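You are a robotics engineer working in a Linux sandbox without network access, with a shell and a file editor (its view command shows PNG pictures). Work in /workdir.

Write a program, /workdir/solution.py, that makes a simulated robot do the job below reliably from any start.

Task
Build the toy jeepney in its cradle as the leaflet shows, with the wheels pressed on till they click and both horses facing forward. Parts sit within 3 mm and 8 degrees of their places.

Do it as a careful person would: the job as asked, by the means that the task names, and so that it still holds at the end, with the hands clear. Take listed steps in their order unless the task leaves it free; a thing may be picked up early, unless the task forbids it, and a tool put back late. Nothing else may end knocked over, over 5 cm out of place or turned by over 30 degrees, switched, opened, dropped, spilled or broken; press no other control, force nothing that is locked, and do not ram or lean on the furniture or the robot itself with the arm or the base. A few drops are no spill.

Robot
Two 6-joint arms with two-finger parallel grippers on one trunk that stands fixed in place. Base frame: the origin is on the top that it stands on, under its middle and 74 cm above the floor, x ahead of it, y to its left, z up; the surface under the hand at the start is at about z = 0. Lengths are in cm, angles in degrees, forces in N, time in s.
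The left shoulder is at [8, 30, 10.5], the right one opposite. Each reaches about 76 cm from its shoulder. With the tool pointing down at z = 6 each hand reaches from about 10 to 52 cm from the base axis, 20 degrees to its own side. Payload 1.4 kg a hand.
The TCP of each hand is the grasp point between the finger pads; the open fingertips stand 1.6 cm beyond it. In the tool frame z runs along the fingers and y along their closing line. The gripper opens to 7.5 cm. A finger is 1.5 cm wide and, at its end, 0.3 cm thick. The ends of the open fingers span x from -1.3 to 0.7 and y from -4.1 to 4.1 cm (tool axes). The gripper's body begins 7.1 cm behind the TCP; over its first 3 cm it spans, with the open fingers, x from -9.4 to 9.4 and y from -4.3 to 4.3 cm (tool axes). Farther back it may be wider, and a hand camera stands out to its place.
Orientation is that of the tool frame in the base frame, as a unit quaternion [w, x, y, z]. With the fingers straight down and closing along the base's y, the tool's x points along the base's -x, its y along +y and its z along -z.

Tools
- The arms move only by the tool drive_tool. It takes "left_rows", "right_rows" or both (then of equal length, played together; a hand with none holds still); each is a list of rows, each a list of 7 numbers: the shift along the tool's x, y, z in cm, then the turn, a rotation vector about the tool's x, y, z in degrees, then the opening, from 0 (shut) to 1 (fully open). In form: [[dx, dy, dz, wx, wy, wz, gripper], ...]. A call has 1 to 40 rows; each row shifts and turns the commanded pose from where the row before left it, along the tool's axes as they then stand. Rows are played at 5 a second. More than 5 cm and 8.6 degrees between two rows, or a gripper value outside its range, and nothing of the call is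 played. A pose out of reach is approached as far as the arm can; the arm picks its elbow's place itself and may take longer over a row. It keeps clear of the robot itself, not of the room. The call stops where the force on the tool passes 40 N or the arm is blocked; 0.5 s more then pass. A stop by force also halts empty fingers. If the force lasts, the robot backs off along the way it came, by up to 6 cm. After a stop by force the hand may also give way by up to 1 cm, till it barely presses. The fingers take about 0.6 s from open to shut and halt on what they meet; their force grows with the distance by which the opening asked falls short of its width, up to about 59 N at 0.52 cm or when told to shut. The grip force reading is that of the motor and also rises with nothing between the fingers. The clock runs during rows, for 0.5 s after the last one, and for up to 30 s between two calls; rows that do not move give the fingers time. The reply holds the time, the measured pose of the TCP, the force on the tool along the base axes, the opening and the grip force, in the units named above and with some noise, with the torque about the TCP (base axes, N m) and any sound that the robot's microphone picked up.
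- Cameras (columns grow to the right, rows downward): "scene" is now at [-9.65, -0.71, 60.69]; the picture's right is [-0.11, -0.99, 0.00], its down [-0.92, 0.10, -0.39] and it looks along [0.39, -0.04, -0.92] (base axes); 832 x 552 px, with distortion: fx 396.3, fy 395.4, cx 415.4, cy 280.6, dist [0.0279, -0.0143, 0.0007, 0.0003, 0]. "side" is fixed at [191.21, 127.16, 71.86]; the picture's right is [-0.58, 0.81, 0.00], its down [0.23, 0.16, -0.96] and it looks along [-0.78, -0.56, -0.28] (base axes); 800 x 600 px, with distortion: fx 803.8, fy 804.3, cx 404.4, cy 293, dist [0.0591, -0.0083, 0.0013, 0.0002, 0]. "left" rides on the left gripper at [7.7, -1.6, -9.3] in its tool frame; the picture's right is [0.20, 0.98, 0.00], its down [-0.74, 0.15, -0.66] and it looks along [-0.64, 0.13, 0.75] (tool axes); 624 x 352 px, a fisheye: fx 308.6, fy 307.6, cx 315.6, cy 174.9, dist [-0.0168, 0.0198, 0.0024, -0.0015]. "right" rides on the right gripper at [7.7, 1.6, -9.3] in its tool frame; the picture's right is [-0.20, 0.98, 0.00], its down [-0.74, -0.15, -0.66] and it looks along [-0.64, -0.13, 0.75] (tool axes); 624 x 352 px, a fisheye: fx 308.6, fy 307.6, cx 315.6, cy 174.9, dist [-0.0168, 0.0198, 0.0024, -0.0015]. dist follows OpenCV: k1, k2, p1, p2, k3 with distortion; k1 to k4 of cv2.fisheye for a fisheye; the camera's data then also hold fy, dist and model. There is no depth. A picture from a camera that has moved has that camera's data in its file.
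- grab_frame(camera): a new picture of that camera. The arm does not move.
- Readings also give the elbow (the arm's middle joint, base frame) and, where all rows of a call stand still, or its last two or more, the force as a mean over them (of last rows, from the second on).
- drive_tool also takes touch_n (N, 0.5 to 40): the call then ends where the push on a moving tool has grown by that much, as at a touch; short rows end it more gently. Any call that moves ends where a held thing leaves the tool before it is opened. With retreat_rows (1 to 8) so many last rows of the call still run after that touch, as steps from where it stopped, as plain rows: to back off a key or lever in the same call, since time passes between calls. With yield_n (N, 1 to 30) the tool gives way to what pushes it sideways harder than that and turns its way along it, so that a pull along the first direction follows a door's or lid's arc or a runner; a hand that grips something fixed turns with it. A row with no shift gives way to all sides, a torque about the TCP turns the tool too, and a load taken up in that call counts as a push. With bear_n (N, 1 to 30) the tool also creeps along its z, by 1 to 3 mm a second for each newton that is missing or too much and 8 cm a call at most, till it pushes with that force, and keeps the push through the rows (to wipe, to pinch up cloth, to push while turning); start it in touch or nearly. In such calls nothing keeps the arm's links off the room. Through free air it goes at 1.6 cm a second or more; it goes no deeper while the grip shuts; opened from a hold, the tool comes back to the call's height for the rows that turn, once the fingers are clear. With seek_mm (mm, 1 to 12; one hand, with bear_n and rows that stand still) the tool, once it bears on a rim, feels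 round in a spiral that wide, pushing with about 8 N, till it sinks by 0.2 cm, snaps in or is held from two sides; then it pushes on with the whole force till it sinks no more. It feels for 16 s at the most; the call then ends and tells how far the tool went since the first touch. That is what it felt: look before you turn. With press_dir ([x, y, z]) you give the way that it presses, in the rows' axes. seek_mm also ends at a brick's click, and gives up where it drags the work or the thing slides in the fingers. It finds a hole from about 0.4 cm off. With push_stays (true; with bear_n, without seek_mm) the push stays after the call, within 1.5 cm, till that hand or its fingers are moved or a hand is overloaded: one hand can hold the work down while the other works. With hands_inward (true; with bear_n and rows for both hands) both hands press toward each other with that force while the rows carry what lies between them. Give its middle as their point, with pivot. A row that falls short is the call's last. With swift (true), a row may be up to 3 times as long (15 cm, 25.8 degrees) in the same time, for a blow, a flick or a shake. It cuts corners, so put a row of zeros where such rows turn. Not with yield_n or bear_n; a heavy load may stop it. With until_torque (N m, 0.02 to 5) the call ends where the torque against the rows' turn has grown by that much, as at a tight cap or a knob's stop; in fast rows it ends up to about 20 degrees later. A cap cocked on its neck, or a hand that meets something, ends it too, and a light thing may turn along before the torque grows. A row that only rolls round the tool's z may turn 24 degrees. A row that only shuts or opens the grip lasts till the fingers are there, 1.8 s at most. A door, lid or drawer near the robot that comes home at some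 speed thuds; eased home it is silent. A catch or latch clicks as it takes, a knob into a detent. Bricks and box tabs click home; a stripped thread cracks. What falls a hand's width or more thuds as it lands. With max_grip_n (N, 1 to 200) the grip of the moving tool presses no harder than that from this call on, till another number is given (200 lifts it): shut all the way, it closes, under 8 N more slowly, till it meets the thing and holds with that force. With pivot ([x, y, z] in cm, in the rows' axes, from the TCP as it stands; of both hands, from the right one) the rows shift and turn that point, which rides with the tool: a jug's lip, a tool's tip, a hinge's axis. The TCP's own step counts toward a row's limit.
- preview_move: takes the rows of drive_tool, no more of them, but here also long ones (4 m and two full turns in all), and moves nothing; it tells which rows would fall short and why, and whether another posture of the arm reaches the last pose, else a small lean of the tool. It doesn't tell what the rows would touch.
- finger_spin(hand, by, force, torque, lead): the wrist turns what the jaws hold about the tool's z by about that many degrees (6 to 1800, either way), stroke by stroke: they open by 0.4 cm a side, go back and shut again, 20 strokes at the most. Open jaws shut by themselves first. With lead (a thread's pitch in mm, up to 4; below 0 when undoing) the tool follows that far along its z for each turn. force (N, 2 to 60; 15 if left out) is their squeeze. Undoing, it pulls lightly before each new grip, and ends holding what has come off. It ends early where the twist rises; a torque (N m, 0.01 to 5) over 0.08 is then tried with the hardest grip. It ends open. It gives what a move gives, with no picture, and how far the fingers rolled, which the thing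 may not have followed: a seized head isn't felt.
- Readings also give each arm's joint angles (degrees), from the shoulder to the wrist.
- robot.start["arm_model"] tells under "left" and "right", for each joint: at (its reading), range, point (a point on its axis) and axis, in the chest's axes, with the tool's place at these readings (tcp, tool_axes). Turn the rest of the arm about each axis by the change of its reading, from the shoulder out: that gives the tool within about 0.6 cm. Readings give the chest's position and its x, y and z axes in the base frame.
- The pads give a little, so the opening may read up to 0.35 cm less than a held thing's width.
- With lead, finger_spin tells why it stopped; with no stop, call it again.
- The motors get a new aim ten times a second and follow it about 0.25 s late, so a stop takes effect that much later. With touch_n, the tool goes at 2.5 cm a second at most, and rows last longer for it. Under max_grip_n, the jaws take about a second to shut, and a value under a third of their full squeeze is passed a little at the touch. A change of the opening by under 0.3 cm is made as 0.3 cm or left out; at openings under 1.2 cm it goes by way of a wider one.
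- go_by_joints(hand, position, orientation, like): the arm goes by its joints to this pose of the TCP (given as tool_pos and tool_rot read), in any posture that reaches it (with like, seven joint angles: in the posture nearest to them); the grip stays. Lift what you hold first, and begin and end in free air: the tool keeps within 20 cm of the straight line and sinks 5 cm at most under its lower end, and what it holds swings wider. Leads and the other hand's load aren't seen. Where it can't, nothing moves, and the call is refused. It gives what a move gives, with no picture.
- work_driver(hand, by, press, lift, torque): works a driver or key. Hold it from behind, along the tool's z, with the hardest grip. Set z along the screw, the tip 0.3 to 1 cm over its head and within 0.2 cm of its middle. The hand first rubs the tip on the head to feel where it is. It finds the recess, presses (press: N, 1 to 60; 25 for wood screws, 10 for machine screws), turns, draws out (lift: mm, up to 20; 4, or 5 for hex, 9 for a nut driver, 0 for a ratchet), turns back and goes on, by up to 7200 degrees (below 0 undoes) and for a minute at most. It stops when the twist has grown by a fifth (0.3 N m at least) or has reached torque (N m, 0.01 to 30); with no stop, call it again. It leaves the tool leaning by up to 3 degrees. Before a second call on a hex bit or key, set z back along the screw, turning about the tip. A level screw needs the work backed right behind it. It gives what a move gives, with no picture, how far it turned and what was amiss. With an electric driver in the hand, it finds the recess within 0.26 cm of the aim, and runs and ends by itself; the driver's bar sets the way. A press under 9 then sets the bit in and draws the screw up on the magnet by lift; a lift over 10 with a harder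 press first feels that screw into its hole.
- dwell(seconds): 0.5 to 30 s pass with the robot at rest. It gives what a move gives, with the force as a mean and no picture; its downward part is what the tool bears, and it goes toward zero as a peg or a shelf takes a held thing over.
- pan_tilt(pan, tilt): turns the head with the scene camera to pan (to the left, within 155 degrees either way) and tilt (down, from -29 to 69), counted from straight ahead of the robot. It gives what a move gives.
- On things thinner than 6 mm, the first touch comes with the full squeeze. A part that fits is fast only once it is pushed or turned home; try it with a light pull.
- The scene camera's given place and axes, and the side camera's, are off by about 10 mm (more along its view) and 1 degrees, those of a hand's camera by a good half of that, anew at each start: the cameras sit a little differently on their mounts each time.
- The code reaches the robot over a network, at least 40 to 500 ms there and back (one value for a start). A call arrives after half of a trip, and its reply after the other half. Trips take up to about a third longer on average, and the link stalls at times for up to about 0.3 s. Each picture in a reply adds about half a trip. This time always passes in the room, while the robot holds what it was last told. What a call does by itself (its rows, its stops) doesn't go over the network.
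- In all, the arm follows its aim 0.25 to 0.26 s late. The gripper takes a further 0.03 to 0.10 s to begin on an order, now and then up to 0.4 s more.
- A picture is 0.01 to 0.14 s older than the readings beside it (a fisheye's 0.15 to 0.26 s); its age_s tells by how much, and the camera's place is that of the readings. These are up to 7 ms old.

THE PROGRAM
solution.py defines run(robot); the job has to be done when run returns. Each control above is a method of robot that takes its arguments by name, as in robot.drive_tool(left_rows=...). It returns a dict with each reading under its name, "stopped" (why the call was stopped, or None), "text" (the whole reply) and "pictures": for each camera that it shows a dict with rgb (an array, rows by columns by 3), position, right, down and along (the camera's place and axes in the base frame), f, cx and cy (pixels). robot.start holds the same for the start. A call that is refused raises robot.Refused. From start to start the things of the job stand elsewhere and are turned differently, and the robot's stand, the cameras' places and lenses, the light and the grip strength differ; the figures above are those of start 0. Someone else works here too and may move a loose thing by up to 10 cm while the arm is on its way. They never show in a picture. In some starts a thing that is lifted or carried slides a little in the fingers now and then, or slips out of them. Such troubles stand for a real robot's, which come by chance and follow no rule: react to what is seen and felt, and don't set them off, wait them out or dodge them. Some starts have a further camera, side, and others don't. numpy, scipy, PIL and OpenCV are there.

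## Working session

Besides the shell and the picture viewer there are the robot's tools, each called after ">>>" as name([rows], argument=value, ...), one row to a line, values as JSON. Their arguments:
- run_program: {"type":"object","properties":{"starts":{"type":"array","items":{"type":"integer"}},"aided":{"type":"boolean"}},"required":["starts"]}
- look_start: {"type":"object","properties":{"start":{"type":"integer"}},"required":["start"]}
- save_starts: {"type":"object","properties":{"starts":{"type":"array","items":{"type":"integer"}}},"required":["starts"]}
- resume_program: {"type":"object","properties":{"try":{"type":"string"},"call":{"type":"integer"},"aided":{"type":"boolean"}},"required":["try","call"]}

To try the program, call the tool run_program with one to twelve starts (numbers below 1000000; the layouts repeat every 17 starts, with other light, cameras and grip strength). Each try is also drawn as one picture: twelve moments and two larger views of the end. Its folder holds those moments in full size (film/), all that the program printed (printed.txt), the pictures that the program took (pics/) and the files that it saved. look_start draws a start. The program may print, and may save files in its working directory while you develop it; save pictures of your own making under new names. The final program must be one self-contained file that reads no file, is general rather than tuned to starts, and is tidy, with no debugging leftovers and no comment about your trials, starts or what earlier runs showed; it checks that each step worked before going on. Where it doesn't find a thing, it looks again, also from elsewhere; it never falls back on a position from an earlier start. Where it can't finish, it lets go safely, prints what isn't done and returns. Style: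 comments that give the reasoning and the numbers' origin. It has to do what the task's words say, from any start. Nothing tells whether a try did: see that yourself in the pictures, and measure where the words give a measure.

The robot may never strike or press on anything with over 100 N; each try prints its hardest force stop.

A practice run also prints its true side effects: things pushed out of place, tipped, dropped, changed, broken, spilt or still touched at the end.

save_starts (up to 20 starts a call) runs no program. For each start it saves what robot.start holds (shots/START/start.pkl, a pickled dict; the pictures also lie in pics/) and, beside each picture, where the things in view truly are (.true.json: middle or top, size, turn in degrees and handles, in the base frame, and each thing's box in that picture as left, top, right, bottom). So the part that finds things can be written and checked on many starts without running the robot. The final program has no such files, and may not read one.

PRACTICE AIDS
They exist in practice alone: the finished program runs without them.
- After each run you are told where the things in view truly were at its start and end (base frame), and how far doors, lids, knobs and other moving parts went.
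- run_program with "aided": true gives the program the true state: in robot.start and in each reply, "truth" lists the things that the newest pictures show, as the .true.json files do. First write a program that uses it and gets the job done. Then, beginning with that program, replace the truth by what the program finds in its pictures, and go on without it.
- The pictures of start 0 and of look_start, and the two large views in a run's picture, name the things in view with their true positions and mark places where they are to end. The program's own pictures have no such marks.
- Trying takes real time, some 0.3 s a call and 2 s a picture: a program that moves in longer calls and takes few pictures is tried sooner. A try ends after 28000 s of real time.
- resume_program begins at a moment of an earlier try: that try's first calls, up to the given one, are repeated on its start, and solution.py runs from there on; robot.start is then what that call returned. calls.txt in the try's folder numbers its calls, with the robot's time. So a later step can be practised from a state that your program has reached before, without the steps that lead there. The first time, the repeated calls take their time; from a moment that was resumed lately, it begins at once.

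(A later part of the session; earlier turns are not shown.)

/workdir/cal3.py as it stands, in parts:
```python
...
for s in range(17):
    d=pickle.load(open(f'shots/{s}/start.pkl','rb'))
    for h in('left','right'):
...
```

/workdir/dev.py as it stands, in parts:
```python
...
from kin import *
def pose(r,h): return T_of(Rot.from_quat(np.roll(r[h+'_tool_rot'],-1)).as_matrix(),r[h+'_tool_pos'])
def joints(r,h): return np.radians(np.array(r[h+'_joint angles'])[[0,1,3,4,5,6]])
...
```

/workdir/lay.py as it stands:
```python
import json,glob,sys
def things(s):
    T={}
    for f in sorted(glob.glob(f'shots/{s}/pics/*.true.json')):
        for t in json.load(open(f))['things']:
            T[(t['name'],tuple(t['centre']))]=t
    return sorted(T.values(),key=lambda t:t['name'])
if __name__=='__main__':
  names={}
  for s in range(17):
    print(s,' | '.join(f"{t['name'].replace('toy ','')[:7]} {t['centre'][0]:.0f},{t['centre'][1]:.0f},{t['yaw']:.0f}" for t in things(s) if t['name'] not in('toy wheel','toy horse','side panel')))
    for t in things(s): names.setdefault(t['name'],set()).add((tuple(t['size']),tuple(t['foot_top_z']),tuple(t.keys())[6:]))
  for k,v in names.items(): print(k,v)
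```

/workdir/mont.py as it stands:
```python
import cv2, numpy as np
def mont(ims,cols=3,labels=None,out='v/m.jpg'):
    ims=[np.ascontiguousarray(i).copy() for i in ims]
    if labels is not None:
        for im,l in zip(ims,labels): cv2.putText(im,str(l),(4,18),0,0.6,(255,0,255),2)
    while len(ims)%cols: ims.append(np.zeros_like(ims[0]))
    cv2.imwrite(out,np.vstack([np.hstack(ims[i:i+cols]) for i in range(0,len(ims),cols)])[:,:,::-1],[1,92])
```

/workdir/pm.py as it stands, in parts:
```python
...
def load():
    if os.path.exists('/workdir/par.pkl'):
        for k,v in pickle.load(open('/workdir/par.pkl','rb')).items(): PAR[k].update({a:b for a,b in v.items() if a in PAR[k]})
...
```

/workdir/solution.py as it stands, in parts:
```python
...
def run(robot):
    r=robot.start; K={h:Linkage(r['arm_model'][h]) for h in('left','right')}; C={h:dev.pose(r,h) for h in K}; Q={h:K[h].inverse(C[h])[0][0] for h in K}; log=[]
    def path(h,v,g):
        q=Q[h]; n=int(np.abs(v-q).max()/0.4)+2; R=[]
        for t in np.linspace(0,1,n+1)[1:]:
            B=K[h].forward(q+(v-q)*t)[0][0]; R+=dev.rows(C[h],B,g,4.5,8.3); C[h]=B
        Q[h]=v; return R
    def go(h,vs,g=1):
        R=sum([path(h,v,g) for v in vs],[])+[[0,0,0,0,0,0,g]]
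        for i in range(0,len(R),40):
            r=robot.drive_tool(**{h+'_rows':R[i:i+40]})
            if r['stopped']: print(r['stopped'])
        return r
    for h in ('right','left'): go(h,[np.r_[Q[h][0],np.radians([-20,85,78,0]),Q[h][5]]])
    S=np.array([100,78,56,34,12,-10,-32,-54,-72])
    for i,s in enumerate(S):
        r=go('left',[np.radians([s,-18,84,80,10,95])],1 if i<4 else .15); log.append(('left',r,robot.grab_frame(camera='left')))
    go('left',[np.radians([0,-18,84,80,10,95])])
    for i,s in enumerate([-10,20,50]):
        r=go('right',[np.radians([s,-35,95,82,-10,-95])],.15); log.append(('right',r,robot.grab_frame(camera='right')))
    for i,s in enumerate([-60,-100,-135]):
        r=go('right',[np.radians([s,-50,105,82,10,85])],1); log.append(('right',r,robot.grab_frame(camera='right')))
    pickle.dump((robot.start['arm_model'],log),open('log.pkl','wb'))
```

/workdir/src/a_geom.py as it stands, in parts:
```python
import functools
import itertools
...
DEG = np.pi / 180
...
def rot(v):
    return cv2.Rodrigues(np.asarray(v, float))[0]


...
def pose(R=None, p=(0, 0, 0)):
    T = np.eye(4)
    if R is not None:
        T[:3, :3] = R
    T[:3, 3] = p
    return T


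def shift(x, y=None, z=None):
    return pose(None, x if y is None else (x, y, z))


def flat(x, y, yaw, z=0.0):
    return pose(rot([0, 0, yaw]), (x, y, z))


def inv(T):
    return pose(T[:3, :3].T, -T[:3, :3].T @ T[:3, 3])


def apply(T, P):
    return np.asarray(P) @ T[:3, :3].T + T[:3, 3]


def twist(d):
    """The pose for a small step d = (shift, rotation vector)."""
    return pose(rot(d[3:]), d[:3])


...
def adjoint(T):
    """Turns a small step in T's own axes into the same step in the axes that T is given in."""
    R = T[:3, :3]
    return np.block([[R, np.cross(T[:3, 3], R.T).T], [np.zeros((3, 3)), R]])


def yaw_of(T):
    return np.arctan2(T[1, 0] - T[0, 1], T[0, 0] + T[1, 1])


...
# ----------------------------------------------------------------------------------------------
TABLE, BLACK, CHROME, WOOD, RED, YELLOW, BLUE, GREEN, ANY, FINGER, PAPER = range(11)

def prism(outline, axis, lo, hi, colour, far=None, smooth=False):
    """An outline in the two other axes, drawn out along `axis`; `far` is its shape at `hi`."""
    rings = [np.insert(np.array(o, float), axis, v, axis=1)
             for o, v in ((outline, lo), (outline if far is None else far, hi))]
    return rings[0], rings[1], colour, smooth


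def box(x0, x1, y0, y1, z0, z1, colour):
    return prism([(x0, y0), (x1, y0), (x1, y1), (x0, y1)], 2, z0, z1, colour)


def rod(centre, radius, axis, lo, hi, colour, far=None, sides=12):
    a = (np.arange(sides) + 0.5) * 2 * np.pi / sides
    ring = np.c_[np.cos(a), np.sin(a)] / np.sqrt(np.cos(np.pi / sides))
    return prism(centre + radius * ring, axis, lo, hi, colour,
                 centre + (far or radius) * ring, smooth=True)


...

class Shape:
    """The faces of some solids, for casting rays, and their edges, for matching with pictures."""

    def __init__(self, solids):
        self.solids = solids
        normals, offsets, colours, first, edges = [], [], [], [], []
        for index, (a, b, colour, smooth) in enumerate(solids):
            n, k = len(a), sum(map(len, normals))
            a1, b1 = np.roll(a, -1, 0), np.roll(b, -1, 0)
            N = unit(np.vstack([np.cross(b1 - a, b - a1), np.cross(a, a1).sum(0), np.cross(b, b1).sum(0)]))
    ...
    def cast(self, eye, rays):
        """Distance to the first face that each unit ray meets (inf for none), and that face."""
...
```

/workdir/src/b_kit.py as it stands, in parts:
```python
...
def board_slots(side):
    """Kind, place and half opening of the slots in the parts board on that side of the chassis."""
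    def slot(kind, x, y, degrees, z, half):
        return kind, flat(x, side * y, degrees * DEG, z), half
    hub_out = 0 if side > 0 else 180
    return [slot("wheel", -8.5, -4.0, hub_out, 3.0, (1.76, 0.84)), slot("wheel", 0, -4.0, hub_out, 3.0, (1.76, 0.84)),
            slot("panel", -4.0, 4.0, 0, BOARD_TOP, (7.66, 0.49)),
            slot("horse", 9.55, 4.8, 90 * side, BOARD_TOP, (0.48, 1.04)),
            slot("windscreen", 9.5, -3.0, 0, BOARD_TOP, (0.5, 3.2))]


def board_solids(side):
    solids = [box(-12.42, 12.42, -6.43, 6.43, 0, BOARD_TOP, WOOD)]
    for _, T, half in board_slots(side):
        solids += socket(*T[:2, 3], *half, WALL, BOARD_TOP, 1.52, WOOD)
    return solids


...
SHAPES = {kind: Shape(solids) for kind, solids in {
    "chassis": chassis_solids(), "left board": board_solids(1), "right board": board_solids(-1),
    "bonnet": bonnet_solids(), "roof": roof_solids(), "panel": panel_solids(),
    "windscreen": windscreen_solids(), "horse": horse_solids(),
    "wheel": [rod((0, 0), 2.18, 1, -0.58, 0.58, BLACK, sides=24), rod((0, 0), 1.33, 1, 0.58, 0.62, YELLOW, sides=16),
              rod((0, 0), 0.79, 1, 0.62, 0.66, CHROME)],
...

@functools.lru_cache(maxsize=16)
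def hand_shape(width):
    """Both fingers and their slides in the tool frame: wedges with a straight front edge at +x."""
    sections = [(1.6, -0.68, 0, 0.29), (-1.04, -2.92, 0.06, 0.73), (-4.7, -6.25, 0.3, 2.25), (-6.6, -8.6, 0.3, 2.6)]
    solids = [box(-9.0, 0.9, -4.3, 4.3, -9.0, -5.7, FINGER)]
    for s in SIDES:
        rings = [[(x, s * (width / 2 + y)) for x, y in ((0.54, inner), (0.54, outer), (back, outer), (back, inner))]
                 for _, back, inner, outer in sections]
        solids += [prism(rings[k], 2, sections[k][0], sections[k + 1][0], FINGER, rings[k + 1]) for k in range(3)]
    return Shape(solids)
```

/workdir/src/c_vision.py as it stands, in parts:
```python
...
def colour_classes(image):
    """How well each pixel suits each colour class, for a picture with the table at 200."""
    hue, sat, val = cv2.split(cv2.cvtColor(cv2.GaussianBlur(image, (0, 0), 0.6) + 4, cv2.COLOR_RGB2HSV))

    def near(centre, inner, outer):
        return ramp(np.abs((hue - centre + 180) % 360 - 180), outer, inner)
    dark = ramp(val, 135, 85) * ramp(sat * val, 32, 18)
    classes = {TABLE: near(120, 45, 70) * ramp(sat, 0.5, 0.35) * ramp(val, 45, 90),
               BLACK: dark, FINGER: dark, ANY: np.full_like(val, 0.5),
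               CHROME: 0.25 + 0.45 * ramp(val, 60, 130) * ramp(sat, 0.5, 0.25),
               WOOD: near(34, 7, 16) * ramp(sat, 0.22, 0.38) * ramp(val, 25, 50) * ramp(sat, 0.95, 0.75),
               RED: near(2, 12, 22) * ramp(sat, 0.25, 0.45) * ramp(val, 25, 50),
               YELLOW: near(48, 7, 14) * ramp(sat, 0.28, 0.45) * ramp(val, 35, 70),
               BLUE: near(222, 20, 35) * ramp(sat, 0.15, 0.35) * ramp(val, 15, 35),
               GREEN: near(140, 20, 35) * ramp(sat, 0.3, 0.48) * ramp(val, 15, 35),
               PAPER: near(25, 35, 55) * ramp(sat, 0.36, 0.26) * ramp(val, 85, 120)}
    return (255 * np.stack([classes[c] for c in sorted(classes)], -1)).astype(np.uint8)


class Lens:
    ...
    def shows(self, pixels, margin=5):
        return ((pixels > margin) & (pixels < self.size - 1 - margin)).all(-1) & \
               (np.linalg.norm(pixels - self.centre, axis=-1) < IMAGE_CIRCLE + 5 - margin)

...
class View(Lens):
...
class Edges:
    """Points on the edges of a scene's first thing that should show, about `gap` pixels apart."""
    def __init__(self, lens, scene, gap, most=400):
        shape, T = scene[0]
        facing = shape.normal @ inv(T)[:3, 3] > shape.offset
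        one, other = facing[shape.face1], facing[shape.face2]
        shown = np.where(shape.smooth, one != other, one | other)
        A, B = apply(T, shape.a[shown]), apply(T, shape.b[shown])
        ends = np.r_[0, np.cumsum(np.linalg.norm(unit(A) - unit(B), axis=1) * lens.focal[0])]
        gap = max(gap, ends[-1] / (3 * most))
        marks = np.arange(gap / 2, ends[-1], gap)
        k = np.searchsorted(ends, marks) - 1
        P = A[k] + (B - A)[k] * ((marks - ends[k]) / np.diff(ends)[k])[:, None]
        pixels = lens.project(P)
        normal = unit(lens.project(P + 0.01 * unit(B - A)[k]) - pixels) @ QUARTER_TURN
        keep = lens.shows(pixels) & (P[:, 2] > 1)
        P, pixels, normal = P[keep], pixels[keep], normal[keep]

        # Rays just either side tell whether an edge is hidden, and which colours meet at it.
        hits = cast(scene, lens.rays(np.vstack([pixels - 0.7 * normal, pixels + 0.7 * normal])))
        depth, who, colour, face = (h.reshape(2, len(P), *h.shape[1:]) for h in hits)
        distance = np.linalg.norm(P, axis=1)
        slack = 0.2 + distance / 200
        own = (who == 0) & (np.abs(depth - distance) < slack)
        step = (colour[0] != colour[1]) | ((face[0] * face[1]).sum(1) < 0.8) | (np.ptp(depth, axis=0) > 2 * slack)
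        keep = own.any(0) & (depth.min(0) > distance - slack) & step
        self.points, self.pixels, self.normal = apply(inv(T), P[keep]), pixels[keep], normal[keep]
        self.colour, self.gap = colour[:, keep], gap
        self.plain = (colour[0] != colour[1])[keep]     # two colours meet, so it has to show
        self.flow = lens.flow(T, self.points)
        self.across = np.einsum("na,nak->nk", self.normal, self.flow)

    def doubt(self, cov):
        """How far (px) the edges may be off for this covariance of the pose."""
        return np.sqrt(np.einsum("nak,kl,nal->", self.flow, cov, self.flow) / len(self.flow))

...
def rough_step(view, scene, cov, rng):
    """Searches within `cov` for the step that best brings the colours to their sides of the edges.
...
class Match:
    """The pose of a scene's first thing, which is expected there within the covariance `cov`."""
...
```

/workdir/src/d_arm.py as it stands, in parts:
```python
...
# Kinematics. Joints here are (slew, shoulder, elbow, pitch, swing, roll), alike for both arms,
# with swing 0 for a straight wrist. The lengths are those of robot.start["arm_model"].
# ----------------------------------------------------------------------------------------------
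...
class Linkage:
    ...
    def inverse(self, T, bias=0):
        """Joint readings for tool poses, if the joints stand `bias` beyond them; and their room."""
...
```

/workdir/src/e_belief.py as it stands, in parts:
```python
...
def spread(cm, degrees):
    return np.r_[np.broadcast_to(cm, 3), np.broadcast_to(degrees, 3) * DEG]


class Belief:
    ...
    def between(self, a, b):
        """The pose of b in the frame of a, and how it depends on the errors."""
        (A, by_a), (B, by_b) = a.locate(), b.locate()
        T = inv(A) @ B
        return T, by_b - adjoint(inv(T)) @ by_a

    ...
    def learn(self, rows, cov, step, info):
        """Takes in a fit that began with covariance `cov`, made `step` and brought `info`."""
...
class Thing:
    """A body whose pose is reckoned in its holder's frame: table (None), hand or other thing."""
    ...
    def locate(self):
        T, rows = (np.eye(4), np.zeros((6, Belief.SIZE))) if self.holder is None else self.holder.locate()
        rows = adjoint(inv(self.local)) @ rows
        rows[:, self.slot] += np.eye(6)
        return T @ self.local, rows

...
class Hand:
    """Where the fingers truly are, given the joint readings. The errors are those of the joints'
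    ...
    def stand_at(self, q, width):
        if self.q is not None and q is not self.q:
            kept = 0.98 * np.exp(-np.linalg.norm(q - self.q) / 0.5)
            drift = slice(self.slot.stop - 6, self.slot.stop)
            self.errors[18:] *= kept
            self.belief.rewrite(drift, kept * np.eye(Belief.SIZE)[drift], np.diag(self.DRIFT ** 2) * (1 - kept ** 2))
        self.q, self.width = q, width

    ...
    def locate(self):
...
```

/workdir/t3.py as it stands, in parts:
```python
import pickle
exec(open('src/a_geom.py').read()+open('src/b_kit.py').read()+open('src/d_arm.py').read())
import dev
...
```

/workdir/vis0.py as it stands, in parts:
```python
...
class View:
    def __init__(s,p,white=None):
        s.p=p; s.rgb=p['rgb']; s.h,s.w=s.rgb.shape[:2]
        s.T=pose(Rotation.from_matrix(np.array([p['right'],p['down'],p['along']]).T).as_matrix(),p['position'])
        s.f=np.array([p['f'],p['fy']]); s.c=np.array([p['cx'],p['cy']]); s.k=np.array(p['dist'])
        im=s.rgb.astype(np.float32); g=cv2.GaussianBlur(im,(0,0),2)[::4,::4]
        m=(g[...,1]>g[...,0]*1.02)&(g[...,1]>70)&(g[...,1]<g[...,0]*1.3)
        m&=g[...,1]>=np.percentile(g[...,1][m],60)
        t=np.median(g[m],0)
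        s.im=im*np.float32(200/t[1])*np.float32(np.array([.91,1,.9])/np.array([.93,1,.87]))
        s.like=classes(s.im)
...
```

```bash
cd /workdir && python - <<'E'
s=open('src/a_geom.py').read()
s=s.replace('ANY, FINGER, PAPER = range(11)','ANY, FINGER, PAPER, LIGHT = range(12)')
s=s.replace('''class Shape:''','''def moved(solids, T):
    return [(apply(T, a), apply(T, b), *rest) for a, b, *rest in solids]


class Shape:''')
open('src/a_geom.py','w').write(s)
s=open('src/c_vision.py').read()
s=s.replace('BLACK: dark, FINGER: dark, ANY','BLACK: dark, FINGER: dark, LIGHT: 1 - dark, ANY')
s=s.replace('''        self.colour, self.gap = colour[:, keep], gap
''','''        colour[(colour == TABLE) & (colour[::-1] == FINGER)] = LIGHT    # the room may be behind a finger
        self.colour, self.gap = colour[:, keep], gap
''')
open('src/c_vision.py','w').write(s)
s=open('src/b_kit.py').read()
s=s.replace('''    solids = [box(-9.0, 0.9, -4.3, 4.3, -9.0, -5.7, FINGER)]
''','''    solids = []
''').replace("Both fingers and their slides in","Both fingers in")
s=s.replace('''@functools.lru_cache(maxsize=16)''','''def stocked_board(side):
    """A board with the tall parts that both boards carry, which tell its ends apart."""
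    return Shape(board_solids(side) + [solid for kind, T, _ in board_slots(side)[:3]
                                       for solid in moved(SHAPES[kind].solids, T)])


def resting(kind, degrees):
    """The pose of a part that lies on the table over the origin, turned by this rotation vector."""
    shape, R = SHAPES[kind], rot(np.array(degrees) * DEG)
    middle = R @ shape.centre
    return pose(R, (-middle[0], -middle[1], -(shape.a @ R[2]).min()))


# The robot's own bodies that show in pictures: the fingers' slides, an arm's foot, the head's pole.
SLIDES = Shape([box(-9.0, 0.9, -5.5, 5.5, -9.0, -5.3, FINGER)])
FOOT = Shape([box(-3.8, 3.8, -10.2, 10.2, 0, 0.6, FINGER), rod((0, 0), 5.2, 2, 0.6, 14, FINGER)])
POLE = Shape([rod((0, 0), 4.6, 2, 0, 4.5, ANY), rod((0, 0), 3.4, 2, 4.5, 11, FINGER),
              prism([(-3, -2), (1.5, -2), (1.5, 2), (-3, 2)], 2, 11, 66, FINGER,
                    [(-17, -2), (-12, -2), (-12, 2), (-17, 2)])])


@functools.lru_cache(maxsize=16)''')
open('src/b_kit.py','w').write(s)
E
cat > src/f_world.py <<'E'


# ----------------------------------------------------------------------------------------------
# The world: which things there are, finding them in pictures, and following them.
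# ----------------------------------------------------------------------------------------------
Shot = collections.namedtuple("Shot", "hand q width view")

KEY_COLOUR = {"leaflet": PAPER, "chassis": BLACK, "left board": WOOD, "right board": WOOD, "roof": BLUE,
              "bonnet": RED, "bench": GREEN, "sign": YELLOW, "wheel": BLACK, "panel": YELLOW, "windscreen": RED,
              "horse": CHROME}
LOOK_ALIKE_TURNED = ("leaflet", "bench", "sign", "panel", "windscreen")     # by half a turn about z
ON_TABLE = spread((2, 2, 0.03), (0.2, 0.2, 12))
MODEL_ERROR = np.diag(spread(0.015, 0.1) ** 2)      # what no number of pictures averages out
GOOD_SCORE = 0.3


def quaternion_pose(reading, name):
    return pose(Rotation.from_quat(np.roll(reading[name + "_tool_rot"], -1)).as_matrix(), reading[name + "_tool_pos"])


class World:
    def __init__(self, start):
        self.belief, self.things, self.hands = Belief(), [], {}
        for name in ("left", "right"):
            hand = self.hands[name] = Hand(self.belief, start["arm_model"][name])
            picture = start["pictures"][name]
            axes = Rotation.from_matrix(np.c_[picture["right"], picture["down"], picture["along"]]).as_matrix()
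            hand.name, hand.lens, hand.finger_fits = name, Lens(picture), 0
            hand.camera = Thing(self.belief, "camera")
            hand.camera.put(hand, inv(quaternion_pose(start, name)) @ pose(axes, picture["position"]), spread(0.5, 0.6))
        self.fixtures = [(POLE, np.eye(4))] + [(FOOT, shift(hand.links.foot)) for hand in self.hands.values()]

    def add(self, kind):
        self.things.append(Thing(self.belief, kind))
        return self.things[-1]

    def bodies(self, without=()):
        return self.fixtures + [(t.shape, t.pose) for t in self.things if t.known and t not in without]

    def scene(self, hand, without=()):
        """All that the hand's camera may see, in its frame."""
        to_camera, mount = inv(hand.camera.pose), inv(hand.camera.local)
        own = [(SLIDES, mount)] + [(hand.shape, mount)] * (hand not in without)
        return own + [(shape, to_camera @ T) for shape, T in self.bodies(without)]

    def match(self, shot, thing):
        shot.hand.stand_at(shot.q, shot.width)
        T, rows = self.belief.between(shot.hand.camera, thing)
        cov = self.belief.doubt(rows) + MODEL_ERROR
        match = Match(shot.view, [(thing.shape, T)] + self.scene(shot.hand, [thing]), cov)
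        match.rows, match.cov = rows, cov
        return match

    def track(self, shot, thing):
        """Corrects the belief by this picture. True if the thing is where it should be, False if
        it is not, None if the picture can't tell."""
        match = self.match(shot, thing)
        found = match.score > GOOD_SCORE and match.surprise < 6
        trace("track", self, shot, thing, match, found)
        if found:
            self.belief.learn(match.rows, match.cov, match.step, match.info)
        return found if match.length else None

    def blobs(self, shot, thing):
        """Patches of the thing's colour that nothing known accounts for: (merit, place on the table)."""
        hand, view, stride = shot.hand, shot.view, 2
        hand.stand_at(shot.q, shot.width)
        camera, classes = hand.camera.pose, view.classes[0][::stride, ::stride]
        colour = KEY_COLOUR[thing.kind]
        mask = classes[..., TABLE] < 100 if colour == CHROME else classes[..., colour] > 150
        rows, columns = np.nonzero(mask)
        pixels = np.c_[columns, rows] * stride
        rays = view.rays(pixels)
        down = -(rays @ camera[2, :3])
        distance = (camera[2, 3] - thing.shape.centre[2]) / np.maximum(down, 1e-3)
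        places = apply(camera, rays * distance[:, None])
        keep = np.flatnonzero(view.shows(pixels) & (np.linalg.norm(places[:, :2] - (25, 20), axis=1) < 85))
        keep = keep[cast(self.scene(hand, [thing]), rays[keep])[1] < 0]
        mask = np.zeros(mask.shape, np.uint8)
        mask[rows[keep], columns[keep]] = 1
        labels = cv2.connectedComponents(cv2.dilate(mask, np.ones((3, 3))))[1][rows[keep], columns[keep]]
        sides = np.sort(thing.shape.hi.max(0) - thing.shape.lo.min(0))
        for label in np.flatnonzero(np.bincount(labels) > 5):
            i = keep[labels == label]
            share = (distance[i] ** 2).sum() * (stride / view.focal[0]) ** 2 / (sides[1] * sides[2])
            if 0.08 < share < 2.5:
                yield np.sqrt(len(i)) * min(share, 0.8, 0.8 / share), np.median(places[i, :2], axis=0)

    def fit_at(self, shot, thing, shape, place, rests):
        """The best match for a thing that lies near `place` in one of these ways, turned anyhow."""
        shot.hand.stand_at(shot.q, shot.width)
        others, rng, tries = self.scene(shot.hand, [thing]), np.random.default_rng(0), []
        (camera, by_camera), loose = shot.hand.camera.locate(), max(0.8, shape.radius / 5)
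        for rest in rests:
            half_turn = thing.kind in LOOK_ALIKE_TURNED and rest[2, 2] > 0.9
            for yaw in np.arange(0, 180 if half_turn else 360, 30) * DEG:
                T = flat(*place, yaw) @ rest
                own = adjoint(pose(T[:3, :3].T))
                cov = own @ np.diag(spread((loose, loose, 0.1), (1, 1, 12)) ** 2) @ own.T
                cov += self.belief.doubt(adjoint(inv(T) @ camera) @ by_camera)
                step, merit, _ = rough_step(shot.view, [(shape, inv(camera) @ T)] + others, cov, rng)
                tries.append((merit, inv(camera) @ T @ twist(step), cov, rest))
        best = None
        for _, T, cov, rest in sorted(tries, key=lambda t: -t[0])[:4]:
            match = Match(shot.view, [(shape, T)] + others, cov / 3)
            whole = Edges(shot.view, [(shape, match.pose)], 3, most=100)
            match.merit = match.score * min(1, match.length / (whole.plain.sum() * whole.gap + 1)) ** 0.5
            if best is None or match.merit > best.merit:
                # Slide it along the line of sight until it lies on the table.
                T, best = camera @ match.pose @ inv(rest), match
                eye, height = camera[:3, 3], shape.centre[2]
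                middle = apply(T, [0, 0, height])
                middle = eye + (middle - eye) * (eye[2] - height) / (eye[2] - middle[2])
                best.lying = flat(*middle[:2], yaw_of(T)) @ rest
        return best

    def find(self, thing, shots, rests, shape=None, where=None):
        """Searches the pictures for a thing that lies on the table, at places that `where` allows."""
        thing.local = None
        blobs = [(merit, k, place) for k, shot in enumerate(shots) for merit, place in self.blobs(shot, thing)
                 if where is None or where(place)]
        matches = []
        for _, k, place in sorted(blobs, key=lambda blob: -blob[0])[:8]:
            matches.append(self.fit_at(shots[k], thing, shape or thing.shape, place, rests))
            trace("fit", self, shots[k], thing, matches[-1], place)
            if sum(match.merit > GOOD_SCORE + 0.1 for match in matches) > 1:
                break
        best = max(matches, key=lambda match: match.merit, default=None)
        if best is not None and best.merit > GOOD_SCORE:
            thing.put(None, best.lying, ON_TABLE)
        return thing.known
E
sed -i 's/^import functools/import collections\nimport functools/' src/a_geom.py
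cat > load.py <<'E'
import glob,pickle,time,os,sys
TR={'print':False,'log':[]}
def trace(what,*a):
    if 'hook' in TR: TR['hook'](what,*a)
for f in sorted(glob.glob('/workdir/src/*.py')): exec(compile(open(f).read(),f,'exec'))
np.set_printoptions(precision=2,suppress=True,linewidth=170)
from mont import mont
def draw(world,shot,scale=1,crop=None,gam=.8,scene=None):
    if scene is None:
        shot.hand.stand_at(shot.q,shot.width); scene=world.scene(shot.hand)
    im=cv2.resize((255*np.clip(shot.view.image/255.,0,1)**gam).astype(np.uint8),None,fx=scale,fy=scale,interpolation=cv2.INTER_CUBIC)
    for j in range(len(scene)):
        e=Edges(shot.view,[scene[j]]+scene[:j]+scene[j+1:],3/scale,2000)
        q=np.rint((e.pixels+.5)*scale-.5).astype(int); im[q[:,1],q[:,0]]=(255,0,255)
    if crop: x,y,w,h=[int(c*scale) for c in crop]; im=im[y:y+h,x:x+w]
    return im
E
cat > t5.py <<'E'
from load import *
import lay
s=int(sys.argv[1]); start=pickle.load(open(f'shots/{s}/start.pkl','rb'))
_,L=pickle.load(open(sorted(glob.glob(f'runs/00[67]_start{s}/log.pkl'))[-1],'rb'))
W=World(start); shots=[]
for h,r,g in L[:9]:
    H=W.hands[h]; shots.append(Shot(H,H.links.inverse(quaternion_pose(r,h))[0][0],r[h+'_width'],View(g['pictures'][h])))
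def hook(what,W,shot,thing,m,x):
    k=[i for i,s in enumerate(shots) if s is shot][0]
    if what=='track' and m.length: print(f'{k}:{m.score:.2f}/{m.surprise:.1f}/{m.length:.0f}',end=' ')
    if what=='fit': print(f'[{k} {m.lying[0,3]:.0f},{m.lying[1,3]:.0f},{yaw_of(m.lying)/DEG:.0f} {m.merit:.2f}]',end=' ')
TR['hook']=hook
t=time.time()
for k in (3,4,2,5): W.track(shots[k],shots[k].hand)
print(time.time()-t)
for kind in ('leaflet','chassis','left board','right board','roof','bonnet','bench','bench','sign'):
    th=W.add(kind); t=time.time(); print('\n'+kind,end=' '); shape=where=None
    if 'board' in kind:
        side=1 if 'left' in kind else -1; shape=stocked_board(side); where=lambda p:side*apply(inv(W.things[1].pose),[*p,0])[1]>0
    rests=[resting(kind,(0,0,0))]+[resting(kind,(0,90,0))]*(kind=='sign')
    if W.find(th,shots,rests,shape,where):
        kids=[]
        if 'board' in kind:
            for k,T,_ in board_slots(side)[:5 if side>0 else 4]: kids.append(W.add(k)); kids[-1].put(th,T,spread(.08,2))
        print('\n    ',end='')
        for sh in shots: W.track(sh,th)
        print('->',th.pose[:3,3],round(yaw_of(th.pose)/DEG,1),round(time.time()-t,1),end='')
print(); print(W.hands['left'].errors[:12]/DEG)
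print([(t['name'][-7:],t['centre'][:2],t['yaw']) for t in lay.things(s) if t['name'] not in('toy wheel','toy horse','side panel','windscreen')])
mont([draw(W,sh) for sh in shots],3)
E
python t5.py 0
```

```text
3:0.69/1.8/642 4:0.99/0.8/588 2:0.68/0.5/687 5:0.93/0.6/594 0.19901657104492188

leaflet [0 -12,133,4 0.12] [1 16,68,136 0.13] [7 49,-28,136 0.57] [2 17,86,31 0.16] [6 45,-28,132 0.38] [8 50,-28,129 0.75] 
    5:0.01/0.3/42 6:0.50/3.4/90 7:0.52/5.2/387 8:0.54/4.2/345 -> [ 49.14 -23.58   0.01] 137.8 3.1
chassis [7 33,-3,-43 0.49] [3 63,73,115 0.03] [4 76,61,117 0.03] [2 60,80,46 0.07] [0 -1,50,46 0.11] [1 28,56,119 0.05] [6 34,-1,-44 0.40] [8 32,-4,-44 0.43] 
    3:0.49/4.0/654 4:0.54/5.6/258 5:0.14/2.0/782 6:0.14/3.6/1446 7:0.06/4.4/1913 8:0.04/1.9/375 -> [34.03  2.67 -0.  ] -40.9 9.4
left board [6 40,18,-45 0.37] [5 41,20,-46 0.37] [4 40,22,-46 0.40] [1 37,24,-45 0.52] 
    0:0.57/0.9/78 1:0.31/3.8/216 2:0.05/1.8/231 3:0.02/1.3/210 4:0.04/1.1/483 5:0.24/4.1/327 6:0.19/2.1/375 7:0.40/2.8/231 -> [34.85 22.58 -0.  ] -45.7 3.9
right board [8 19,-18,-39 0.33] [7 20,-17,-37 0.30] [4 19,-14,-38 0.46] [7 20,-17,-37 0.29] [5 20,-15,-38 0.16] [6 20,-16,-39 0.25] 
    3:0.84/0.2/48 4:0.69/1.2/267 5:0.22/1.0/78 6:0.03/0.3/120 7:0.02/1.0/414 8:0.07/3.8/528 -> [ 19.46 -13.27   0.  ] -38.1 4.8
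roof 
bonnet [4 41,45,-90 0.50] [0 35,47,-89 0.42] 
    0:0.57/2.7/222 2:0.00/0.1/81 3:0.10/5.7/429 4:0.05/3.1/741 -> [36.16 46.59 -0.  ] -90.5 1.5
bench [5 61,25,49 0.74] [5 63,17,69 0.71] 
    3:0.77/1.3/165 4:0.71/3.6/93 5:0.57/4.1/267 -> [61.92 26.45 -0.01] 49.4 0.9
bench [5 63,16,73 0.71] [6 63,15,68 0.76] 
    4:0.53/1.0/45 5:0.66/1.6/243 6:0.65/0.6/114 -> [63.19 16.73 -0.  ] 70.0 0.9
sign [6 51,13,135 0.20] [5 49,19,-135 0.23] [1 43,24,44 0.42] [4 49,17,47 0.18] [4 45,45,179 0.39] [6 40,5,39 0.77] 
    2:0.71/1.9/39 5:0.48/0.2/36 6:0.15/3.3/69 7:0.01/3.5/45 -> [38.25  8.21 -0.  ] 39.9 2.4
[ 7.8   4.85  0.63 -3.07 -5.14  1.59  0.    0.02  0.02 -0.21  0.19 -0.03]
[('leaflet', [43.5, -23.8], -134.0), ('s board', [36.8, 18.1], -140.0), ('te sign', [36.2, 4.0], -144.0), ('y bench', [60.1, 12.7], 65.0), ('y bench', [59.3, 21.9], -135.0), (' bonnet', [39.5, 42.0], -93.0), ('oy roof', [-9.7, -25.1], -150.0)]
```

View /workdir/v/m.jpg

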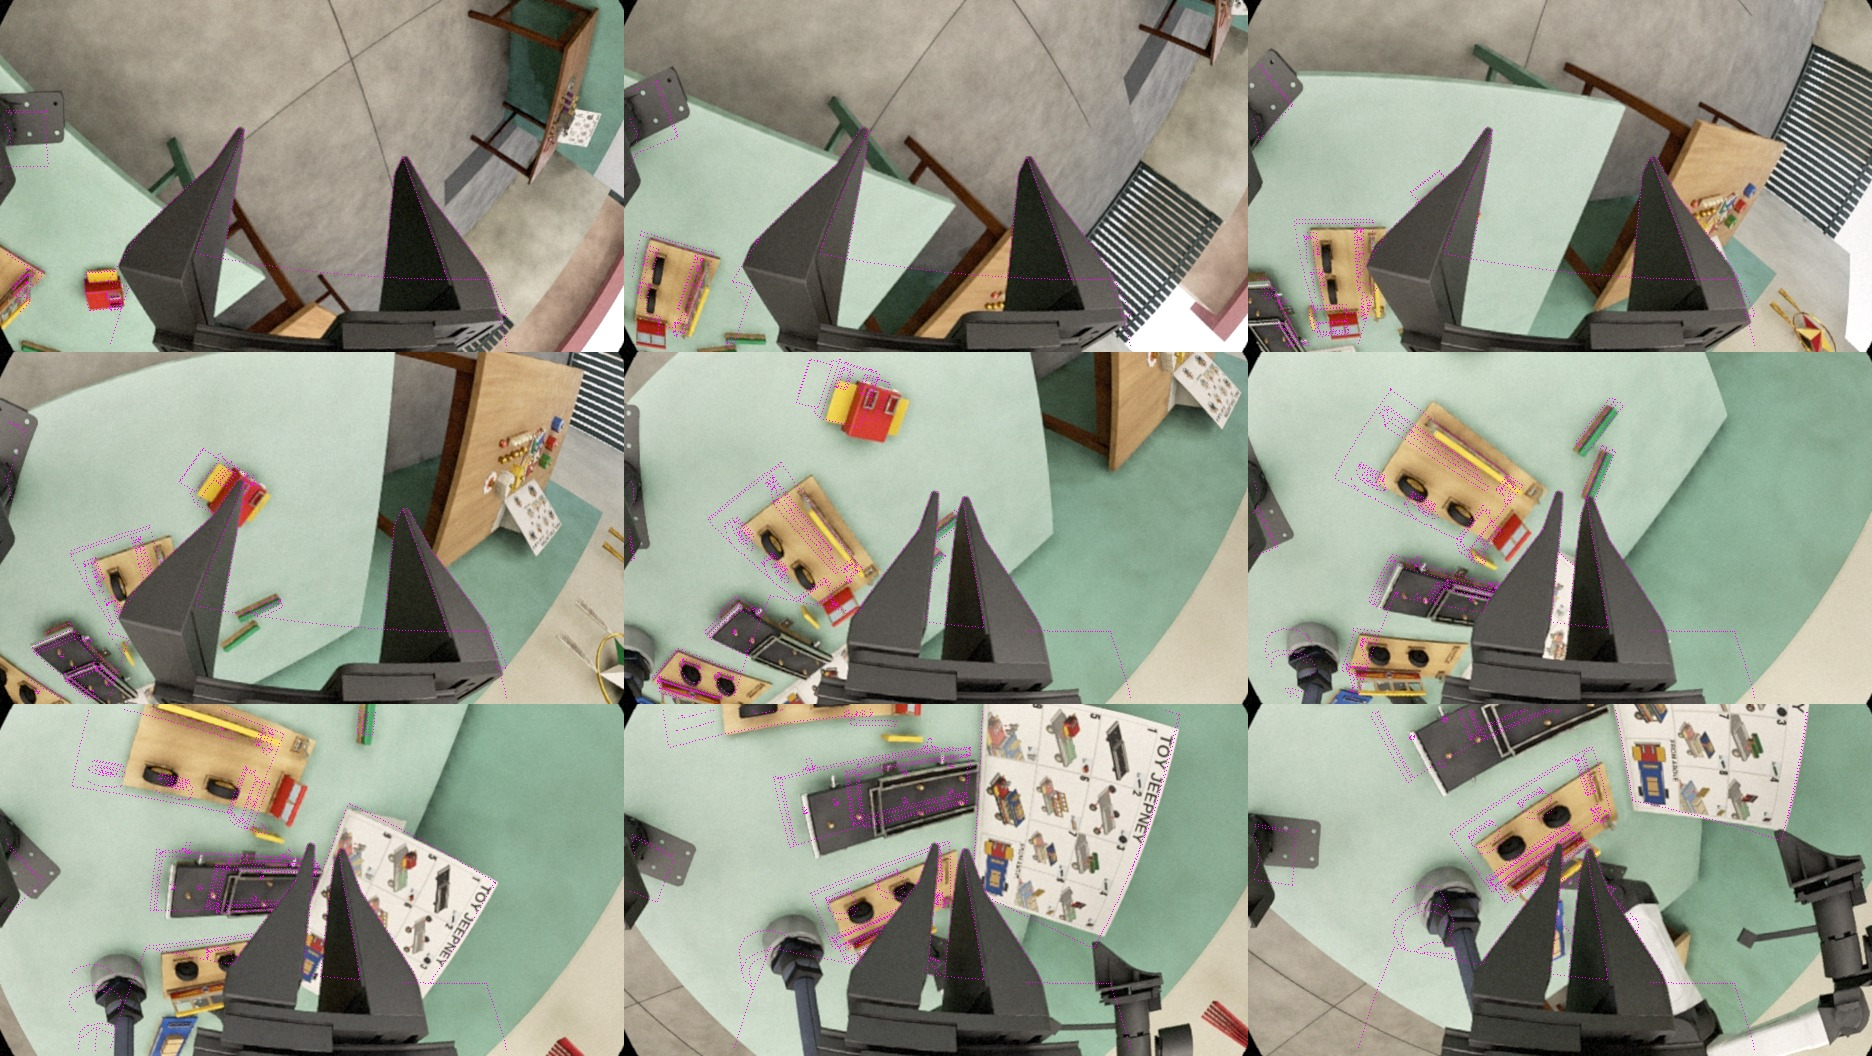

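```bash
cd /workdir && cat >> load.py <<'E'
NAMES={'jeepney chassis':'chassis','jeepney leaflet':'leaflet','toy roof':'roof','toy bonnet':'bonnet','toy bench':'bench','route sign':'sign','parts board':'board','toy wheel':'wheel','side panel':'panel','toy horse':'horse','windscreen':'windscreen'}
def survey(s):
    start=pickle.load(open(f'/workdir/shots/{s%17}/start.pkl','rb'))
    _,L=pickle.load(open(sorted(glob.glob(f'/workdir/runs/00[678]_start{s}/log.pkl'))[-1],'rb'))
    tr={}
    for h,r,g in L:
        for t in g['truth']: tr[NAMES.get(t['name']),tuple(t['centre'])]=t
    W=World(start); shots=[]
    for h,r,g in L:
        H=W.hands[h]; shots.append(Shot(H,H.links.inverse(quaternion_pose(r,h))[0][0],r[h+'_width'],View(g['pictures'][h])))
    return W,shots,tr
E
cat > t6.py <<'E'
from load import *
s=int(sys.argv[1]); W,shots,tr=survey(s)
def hook(what,W,shot,thing,m,x):
    k=[i for i,s in enumerate(shots) if s is shot][0]
    if what=='track' and m.length: print(f'{k}:{m.score:.2f}/{m.surprise:.1f}/{m.length:.0f}',end=' ')
TR['hook']=hook
for k in (3,4,2,5,10,11,12): W.track(shots[k],shots[k].hand)
print([k for k in tr])
for (kind,c),t in tr.items():
    if kind in('chassis','bonnet','roof','bench','leaflet'):
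        W.add(kind).put(None,flat(*c[:2],(t['yaw']+90*(kind=='leaflet'))*DEG),spread((.1,.1,.02),(.1,.1,.5)))
for kind in ('chassis','bonnet','roof','bench'):
  for th in W.things:
    if th.kind==kind:
        print('\n',kind,end=' ')
        for sh in sorted(shots,key=lambda sh:-W.match(sh,th).length): W.track(sh,th)
for h in W.hands.values(): print('\n',h.errors[:12]/DEG,h.errors[12:15],h.errors[15:18]/DEG)
mont([draw(W,sh) for sh in shots[3:12]],3)
E
python t6.py 13; python t6.py 5; python t6.py 6
```

```text
3:0.68/1.5/768 4:0.71/0.5/639 2:0.69/0.6/741 5:0.64/0.5/654 10:0.84/1.1/630 11:0.83/0.2/567 12:0.66/3.6/720 [('panel', (50.8, 49.5, 3.9)), ('horse', (60.0, 39.5, 2.6)), ('bench', (65.9, 28.3, 1.1)), ('panel', (21.8, 11.1, 3.9)), ('horse', (31.8, 2.0, 2.6)), ('bench', (73.9, 51.6, 1.1)), ('windscreen', (54.0, 34.6, 3.9)), ('bonnet', (61.9, 51.9, 2.0)), ('roof', (20.8, -14.3, 1.5)), ('sign', (25.7, 24.4, 0.4)), ('wheel', (41.9, 47.6, 3.0)), ('wheel', (47.3, 41.1, 3.0)), ('wheel', (23.6, 20.0, 3.0)), ('wheel', (30.1, 14.7, 3.0)), ('board', (50.3, 43.8, 0.8)), ('chassis', (43.2, 20.4, 3.8)), ('board', (27.5, 11.7, 0.8))]

 chassis 11:0.48/1.6/1374 5:0.55/1.8/1287 6:0.58/1.4/989 4:0.46/1.1/728 0:0.54/2.2/129 10:0.42/2.2/96 3:0.49/0.3/96 
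 bonnet 3:0.34/0.7/345 4:0.44/0.5/303 2:0.28/0.5/291 11:0.33/1.5/168 
 roof 11:0.33/2.5/1476 10:0.34/3.2/1329 8:0.42/1.6/1137 9:0.29/3.3/954 7:0.46/0.8/636 12:0.13/3.1/264 14:0.46/3.8/180 
 bench 5:0.63/0.8/231 4:0.43/0.7/198 11:0.68/1.0/177 3:0.36/1.0/138 10:0.51/1.1/105 
 bench 4:0.69/0.7/210 3:0.59/0.6/168 11:0.46/0.7/135 2:0.54/0.5/135 10:0.32/1.0/57 
 [ 0.06 -0.19  0.04  0.03 -0.36  4.51  0.   -0.01  0.01  0.01 -0.   -0.09] [ 0.01 -0.15  0.  ] [ 0.13 -0.53 -0.05]

 [-1.57 -0.19  0.64  3.65 -0.55  0.27  0.   -0.02  0.01  0.48  0.65  0.18] [ 0.68  0.1  -0.02] [ 0.24 -0.29  0.8 ]
3:0.69/1.2/726 4:0.85/1.0/615 2:0.65/0.6/726 5:0.82/0.6/615 10:0.75/2.1/564 11:0.80/0.7/567 12:0.58/1.0/798 [('panel', (51.8, 39.0, 3.9)), ('horse', (61.3, 29.4, 2.6)), ('bench', (36.6, 60.5, 1.1)), ('panel', (17.2, 9.4, 3.9)), ('horse', (26.1, -0.8, 2.6)), ('bench', (68.2, 43.1, 1.1)), ('windscreen', (55.6, 24.3, 3.9)), ('bonnet', (76.9, 56.3, 2.0)), ('roof', (11.8, -11.7, 1.5)), ('sign', (20.8, 10.0, 2.1)), ('wheel', (43.0, 36.9, 3.0)), ('wheel', (48.6, 30.5, 3.0)), ('wheel', (20.0, 18.0, 3.0)), ('wheel', (25.9, 11.9, 3.0)), ('board', (22.9, 9.3, 0.8)), ('chassis', (43.2, 20.4, 3.8)), ('board', (51.5, 33.3, 0.8))]

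 chassis 11:0.32/1.2/1338 5:0.56/1.1/1224 6:0.60/1.2/924 4:0.51/0.9/876 1:0.53/1.4/513 10:0.30/1.5/471 0:0.51/1.4/150 2:0.43/0.4/81 3:0.44/1.1/42 
 bonnet 4:0.55/1.2/303 2:0.56/0.6/255 3:0.51/0.6/252 11:0.36/1.6/189 10:0.43/1.8/147 
 roof 11:0.27/1.5/1434 10:0.32/1.2/1230 8:0.45/1.5/1206 9:0.26/1.3/1056 7:0.39/0.5/1047 4:0.54/0.3/756 6:0.42/0.7/369 14:0.28/2.5/168 5:0.65/0.8/120 3:0.61/0.6/72 
 bench 3:0.55/0.2/171 2:0.60/0.3/156 11:0.07/0.7/141 1:0.57/0.8/69 
 bench 4:0.80/1.0/228 3:0.75/0.5/216 11:0.33/0.5/114 10:0.23/0.8/102 2:0.71/0.4/99 
 [ 0.66 -0.45  0.5   0.42 -1.3  -2.24  0.   -0.    0.02  0.04  0.04  0.05] [ 0.15  0.18 -0.01] [ 0.47 -0.35 -0.12]

 [ 0.84 -1.21 -0.19 -0.45  0.68 -0.84  0.   -0.   -0.01 -0.06  0.01 -0.02] [-0.01  0.04 -0.02] [-0.07 -0.21  0.01]
3:0.61/1.9/765 4:0.87/0.4/624 2:0.63/0.5/726 5:0.77/0.3/615 10:0.72/2.3/627 11:0.68/0.7/564 12:0.63/0.9/696 [('panel', (43.6, 33.1, 3.9)), ('horse', (55.6, 27.0, 2.6)), ('bench', (70.7, 27.1, 1.1)), ('panel', (12.2, 10.8, 3.9)), ('horse', (19.0, -0.9, 2.6)), ('bench', (55.1, 49.6, 1.1)), ('windscreen', (51.8, 20.3, 3.9)), ('bonnet', (33.5, 50.9, 2.0)), ('roof', (4.2, -12.1, 1.5)), ('sign', (56.6, 9.2, 1.3)), ('wheel', (35.9, 28.3, 3.0)), ('wheel', (43.2, 24.1, 3.0)), ('wheel', (16.6, 18.8, 3.0)), ('wheel', (21.2, 11.6, 3.0)), ('leaflet', (51.3, -13.5, 13.3)), ('board', (45.0, 27.6, 0.8)), ('chassis', (36.1, 13.4, 3.8)), ('board', (17.7, 9.6, 0.8))]

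 chassis 6:0.30/1.9/1578 11:0.34/1.1/1230 10:0.29/1.6/201 7:0.64/1.2/936 5:0.47/2.5/901 4:0.45/1.3/362 1:0.48/1.9/363 2:0.47/0.9/291 8:0.64/0.9/55 
 bonnet 3:0.64/1.4/651 2:0.50/0.5/315 11:0.42/1.9/177 4:0.69/0.6/138 1:0.28/0.4/66 
 roof 11:0.40/2.2/1329 10:0.33/1.1/993 9:0.37/1.1/765 8:0.44/1.2/501 14:0.22/1.7/435 4:0.33/1.0/327 7:0.43/0.6/291 13:0.00/0.1/102 
 bench 5:0.44/1.0/201 11:0.22/1.8/147 10:0.20/2.1/126 3:0.75/0.9/114 4:0.65/0.8/90 
 bench 4:0.57/0.2/255 3:0.73/0.6/234 2:0.72/0.9/204 11:0.18/1.5/114 
 [ 0.6  -0.7   0.48  2.19  1.22  0.51  0.   -0.    0.01  0.22 -0.05 -0.02] [ 0.51 -0.23  0.02] [ 0.09 -0.21 -0.65]

 [-0.01 -0.53  0.41  0.35 -0.83 -1.09  0.    0.    0.01  0.03 -0.03 -0.02] [ 0.13  0.1  -0.01] [-0.08 -0.09  0.17]
```

View /workdir/v/m.jpg

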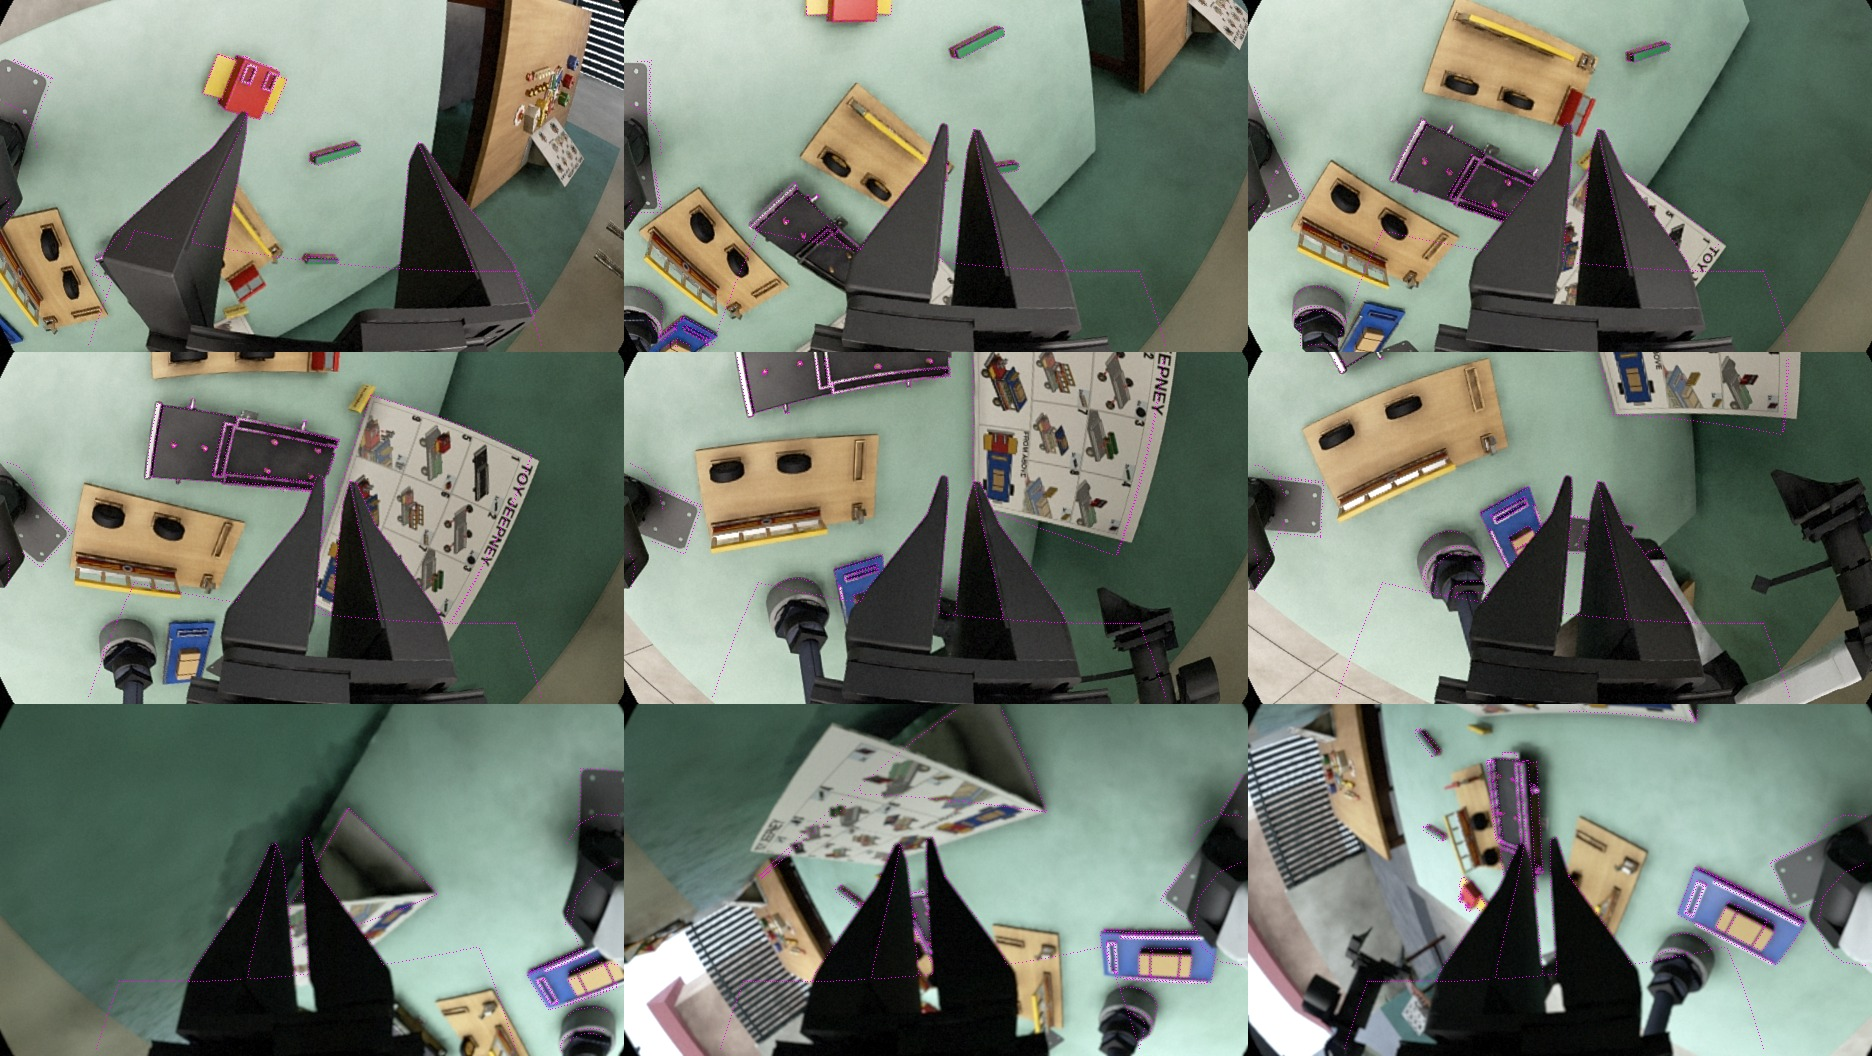

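```bash
cd /workdir && cat >> t6.py <<'E'
TR.pop('hook'); print()
th=[t for t in W.things if t.kind=='leaflet'][0]; out=[]
for x in np.arange(-9,9.1,.5):
    th.shape=Shape([prism([(-9.65, 0), (9.65, 0), (x+0.1, 26.5), (x-0.1, 26.5)], 1, -21, 21, PAPER)])
    out.append((round(np.mean([W.match(shots[k],th).score for k in (6,7,8,9,10)]),2),x))
print(sorted(out)[-5:],yaw_of(th.pose)/DEG)
E
python t6.py 6 | tail -1
python - <<'E'
s=open('/workdir/solution.py').read()
s=s.replace("""    for i,s in enumerate([-60,-100,-135]):
        r=go('right',[np.radians([s,-50,105,82,10,85])],1); log.append(('right',r,robot.grab_frame(camera='right')))
""","""    for i,s in enumerate([85,130,165]):
        r=go('right',[np.radians([s,-37,104,82,-10,-95])],1); log.append(('right',r,robot.grab_frame(camera='right')))
""").replace("[-10,20,50]","[10,50]")
open('/workdir/solution.py','w').write(s)
E
```

```text
[(np.float64(0.35), np.float64(6.5)), (np.float64(0.36), np.float64(4.5)), (np.float64(0.36), np.float64(6.0)), (np.float64(0.37), np.float64(5.0)), (np.float64(0.37), np.float64(5.5))] -45.0
```

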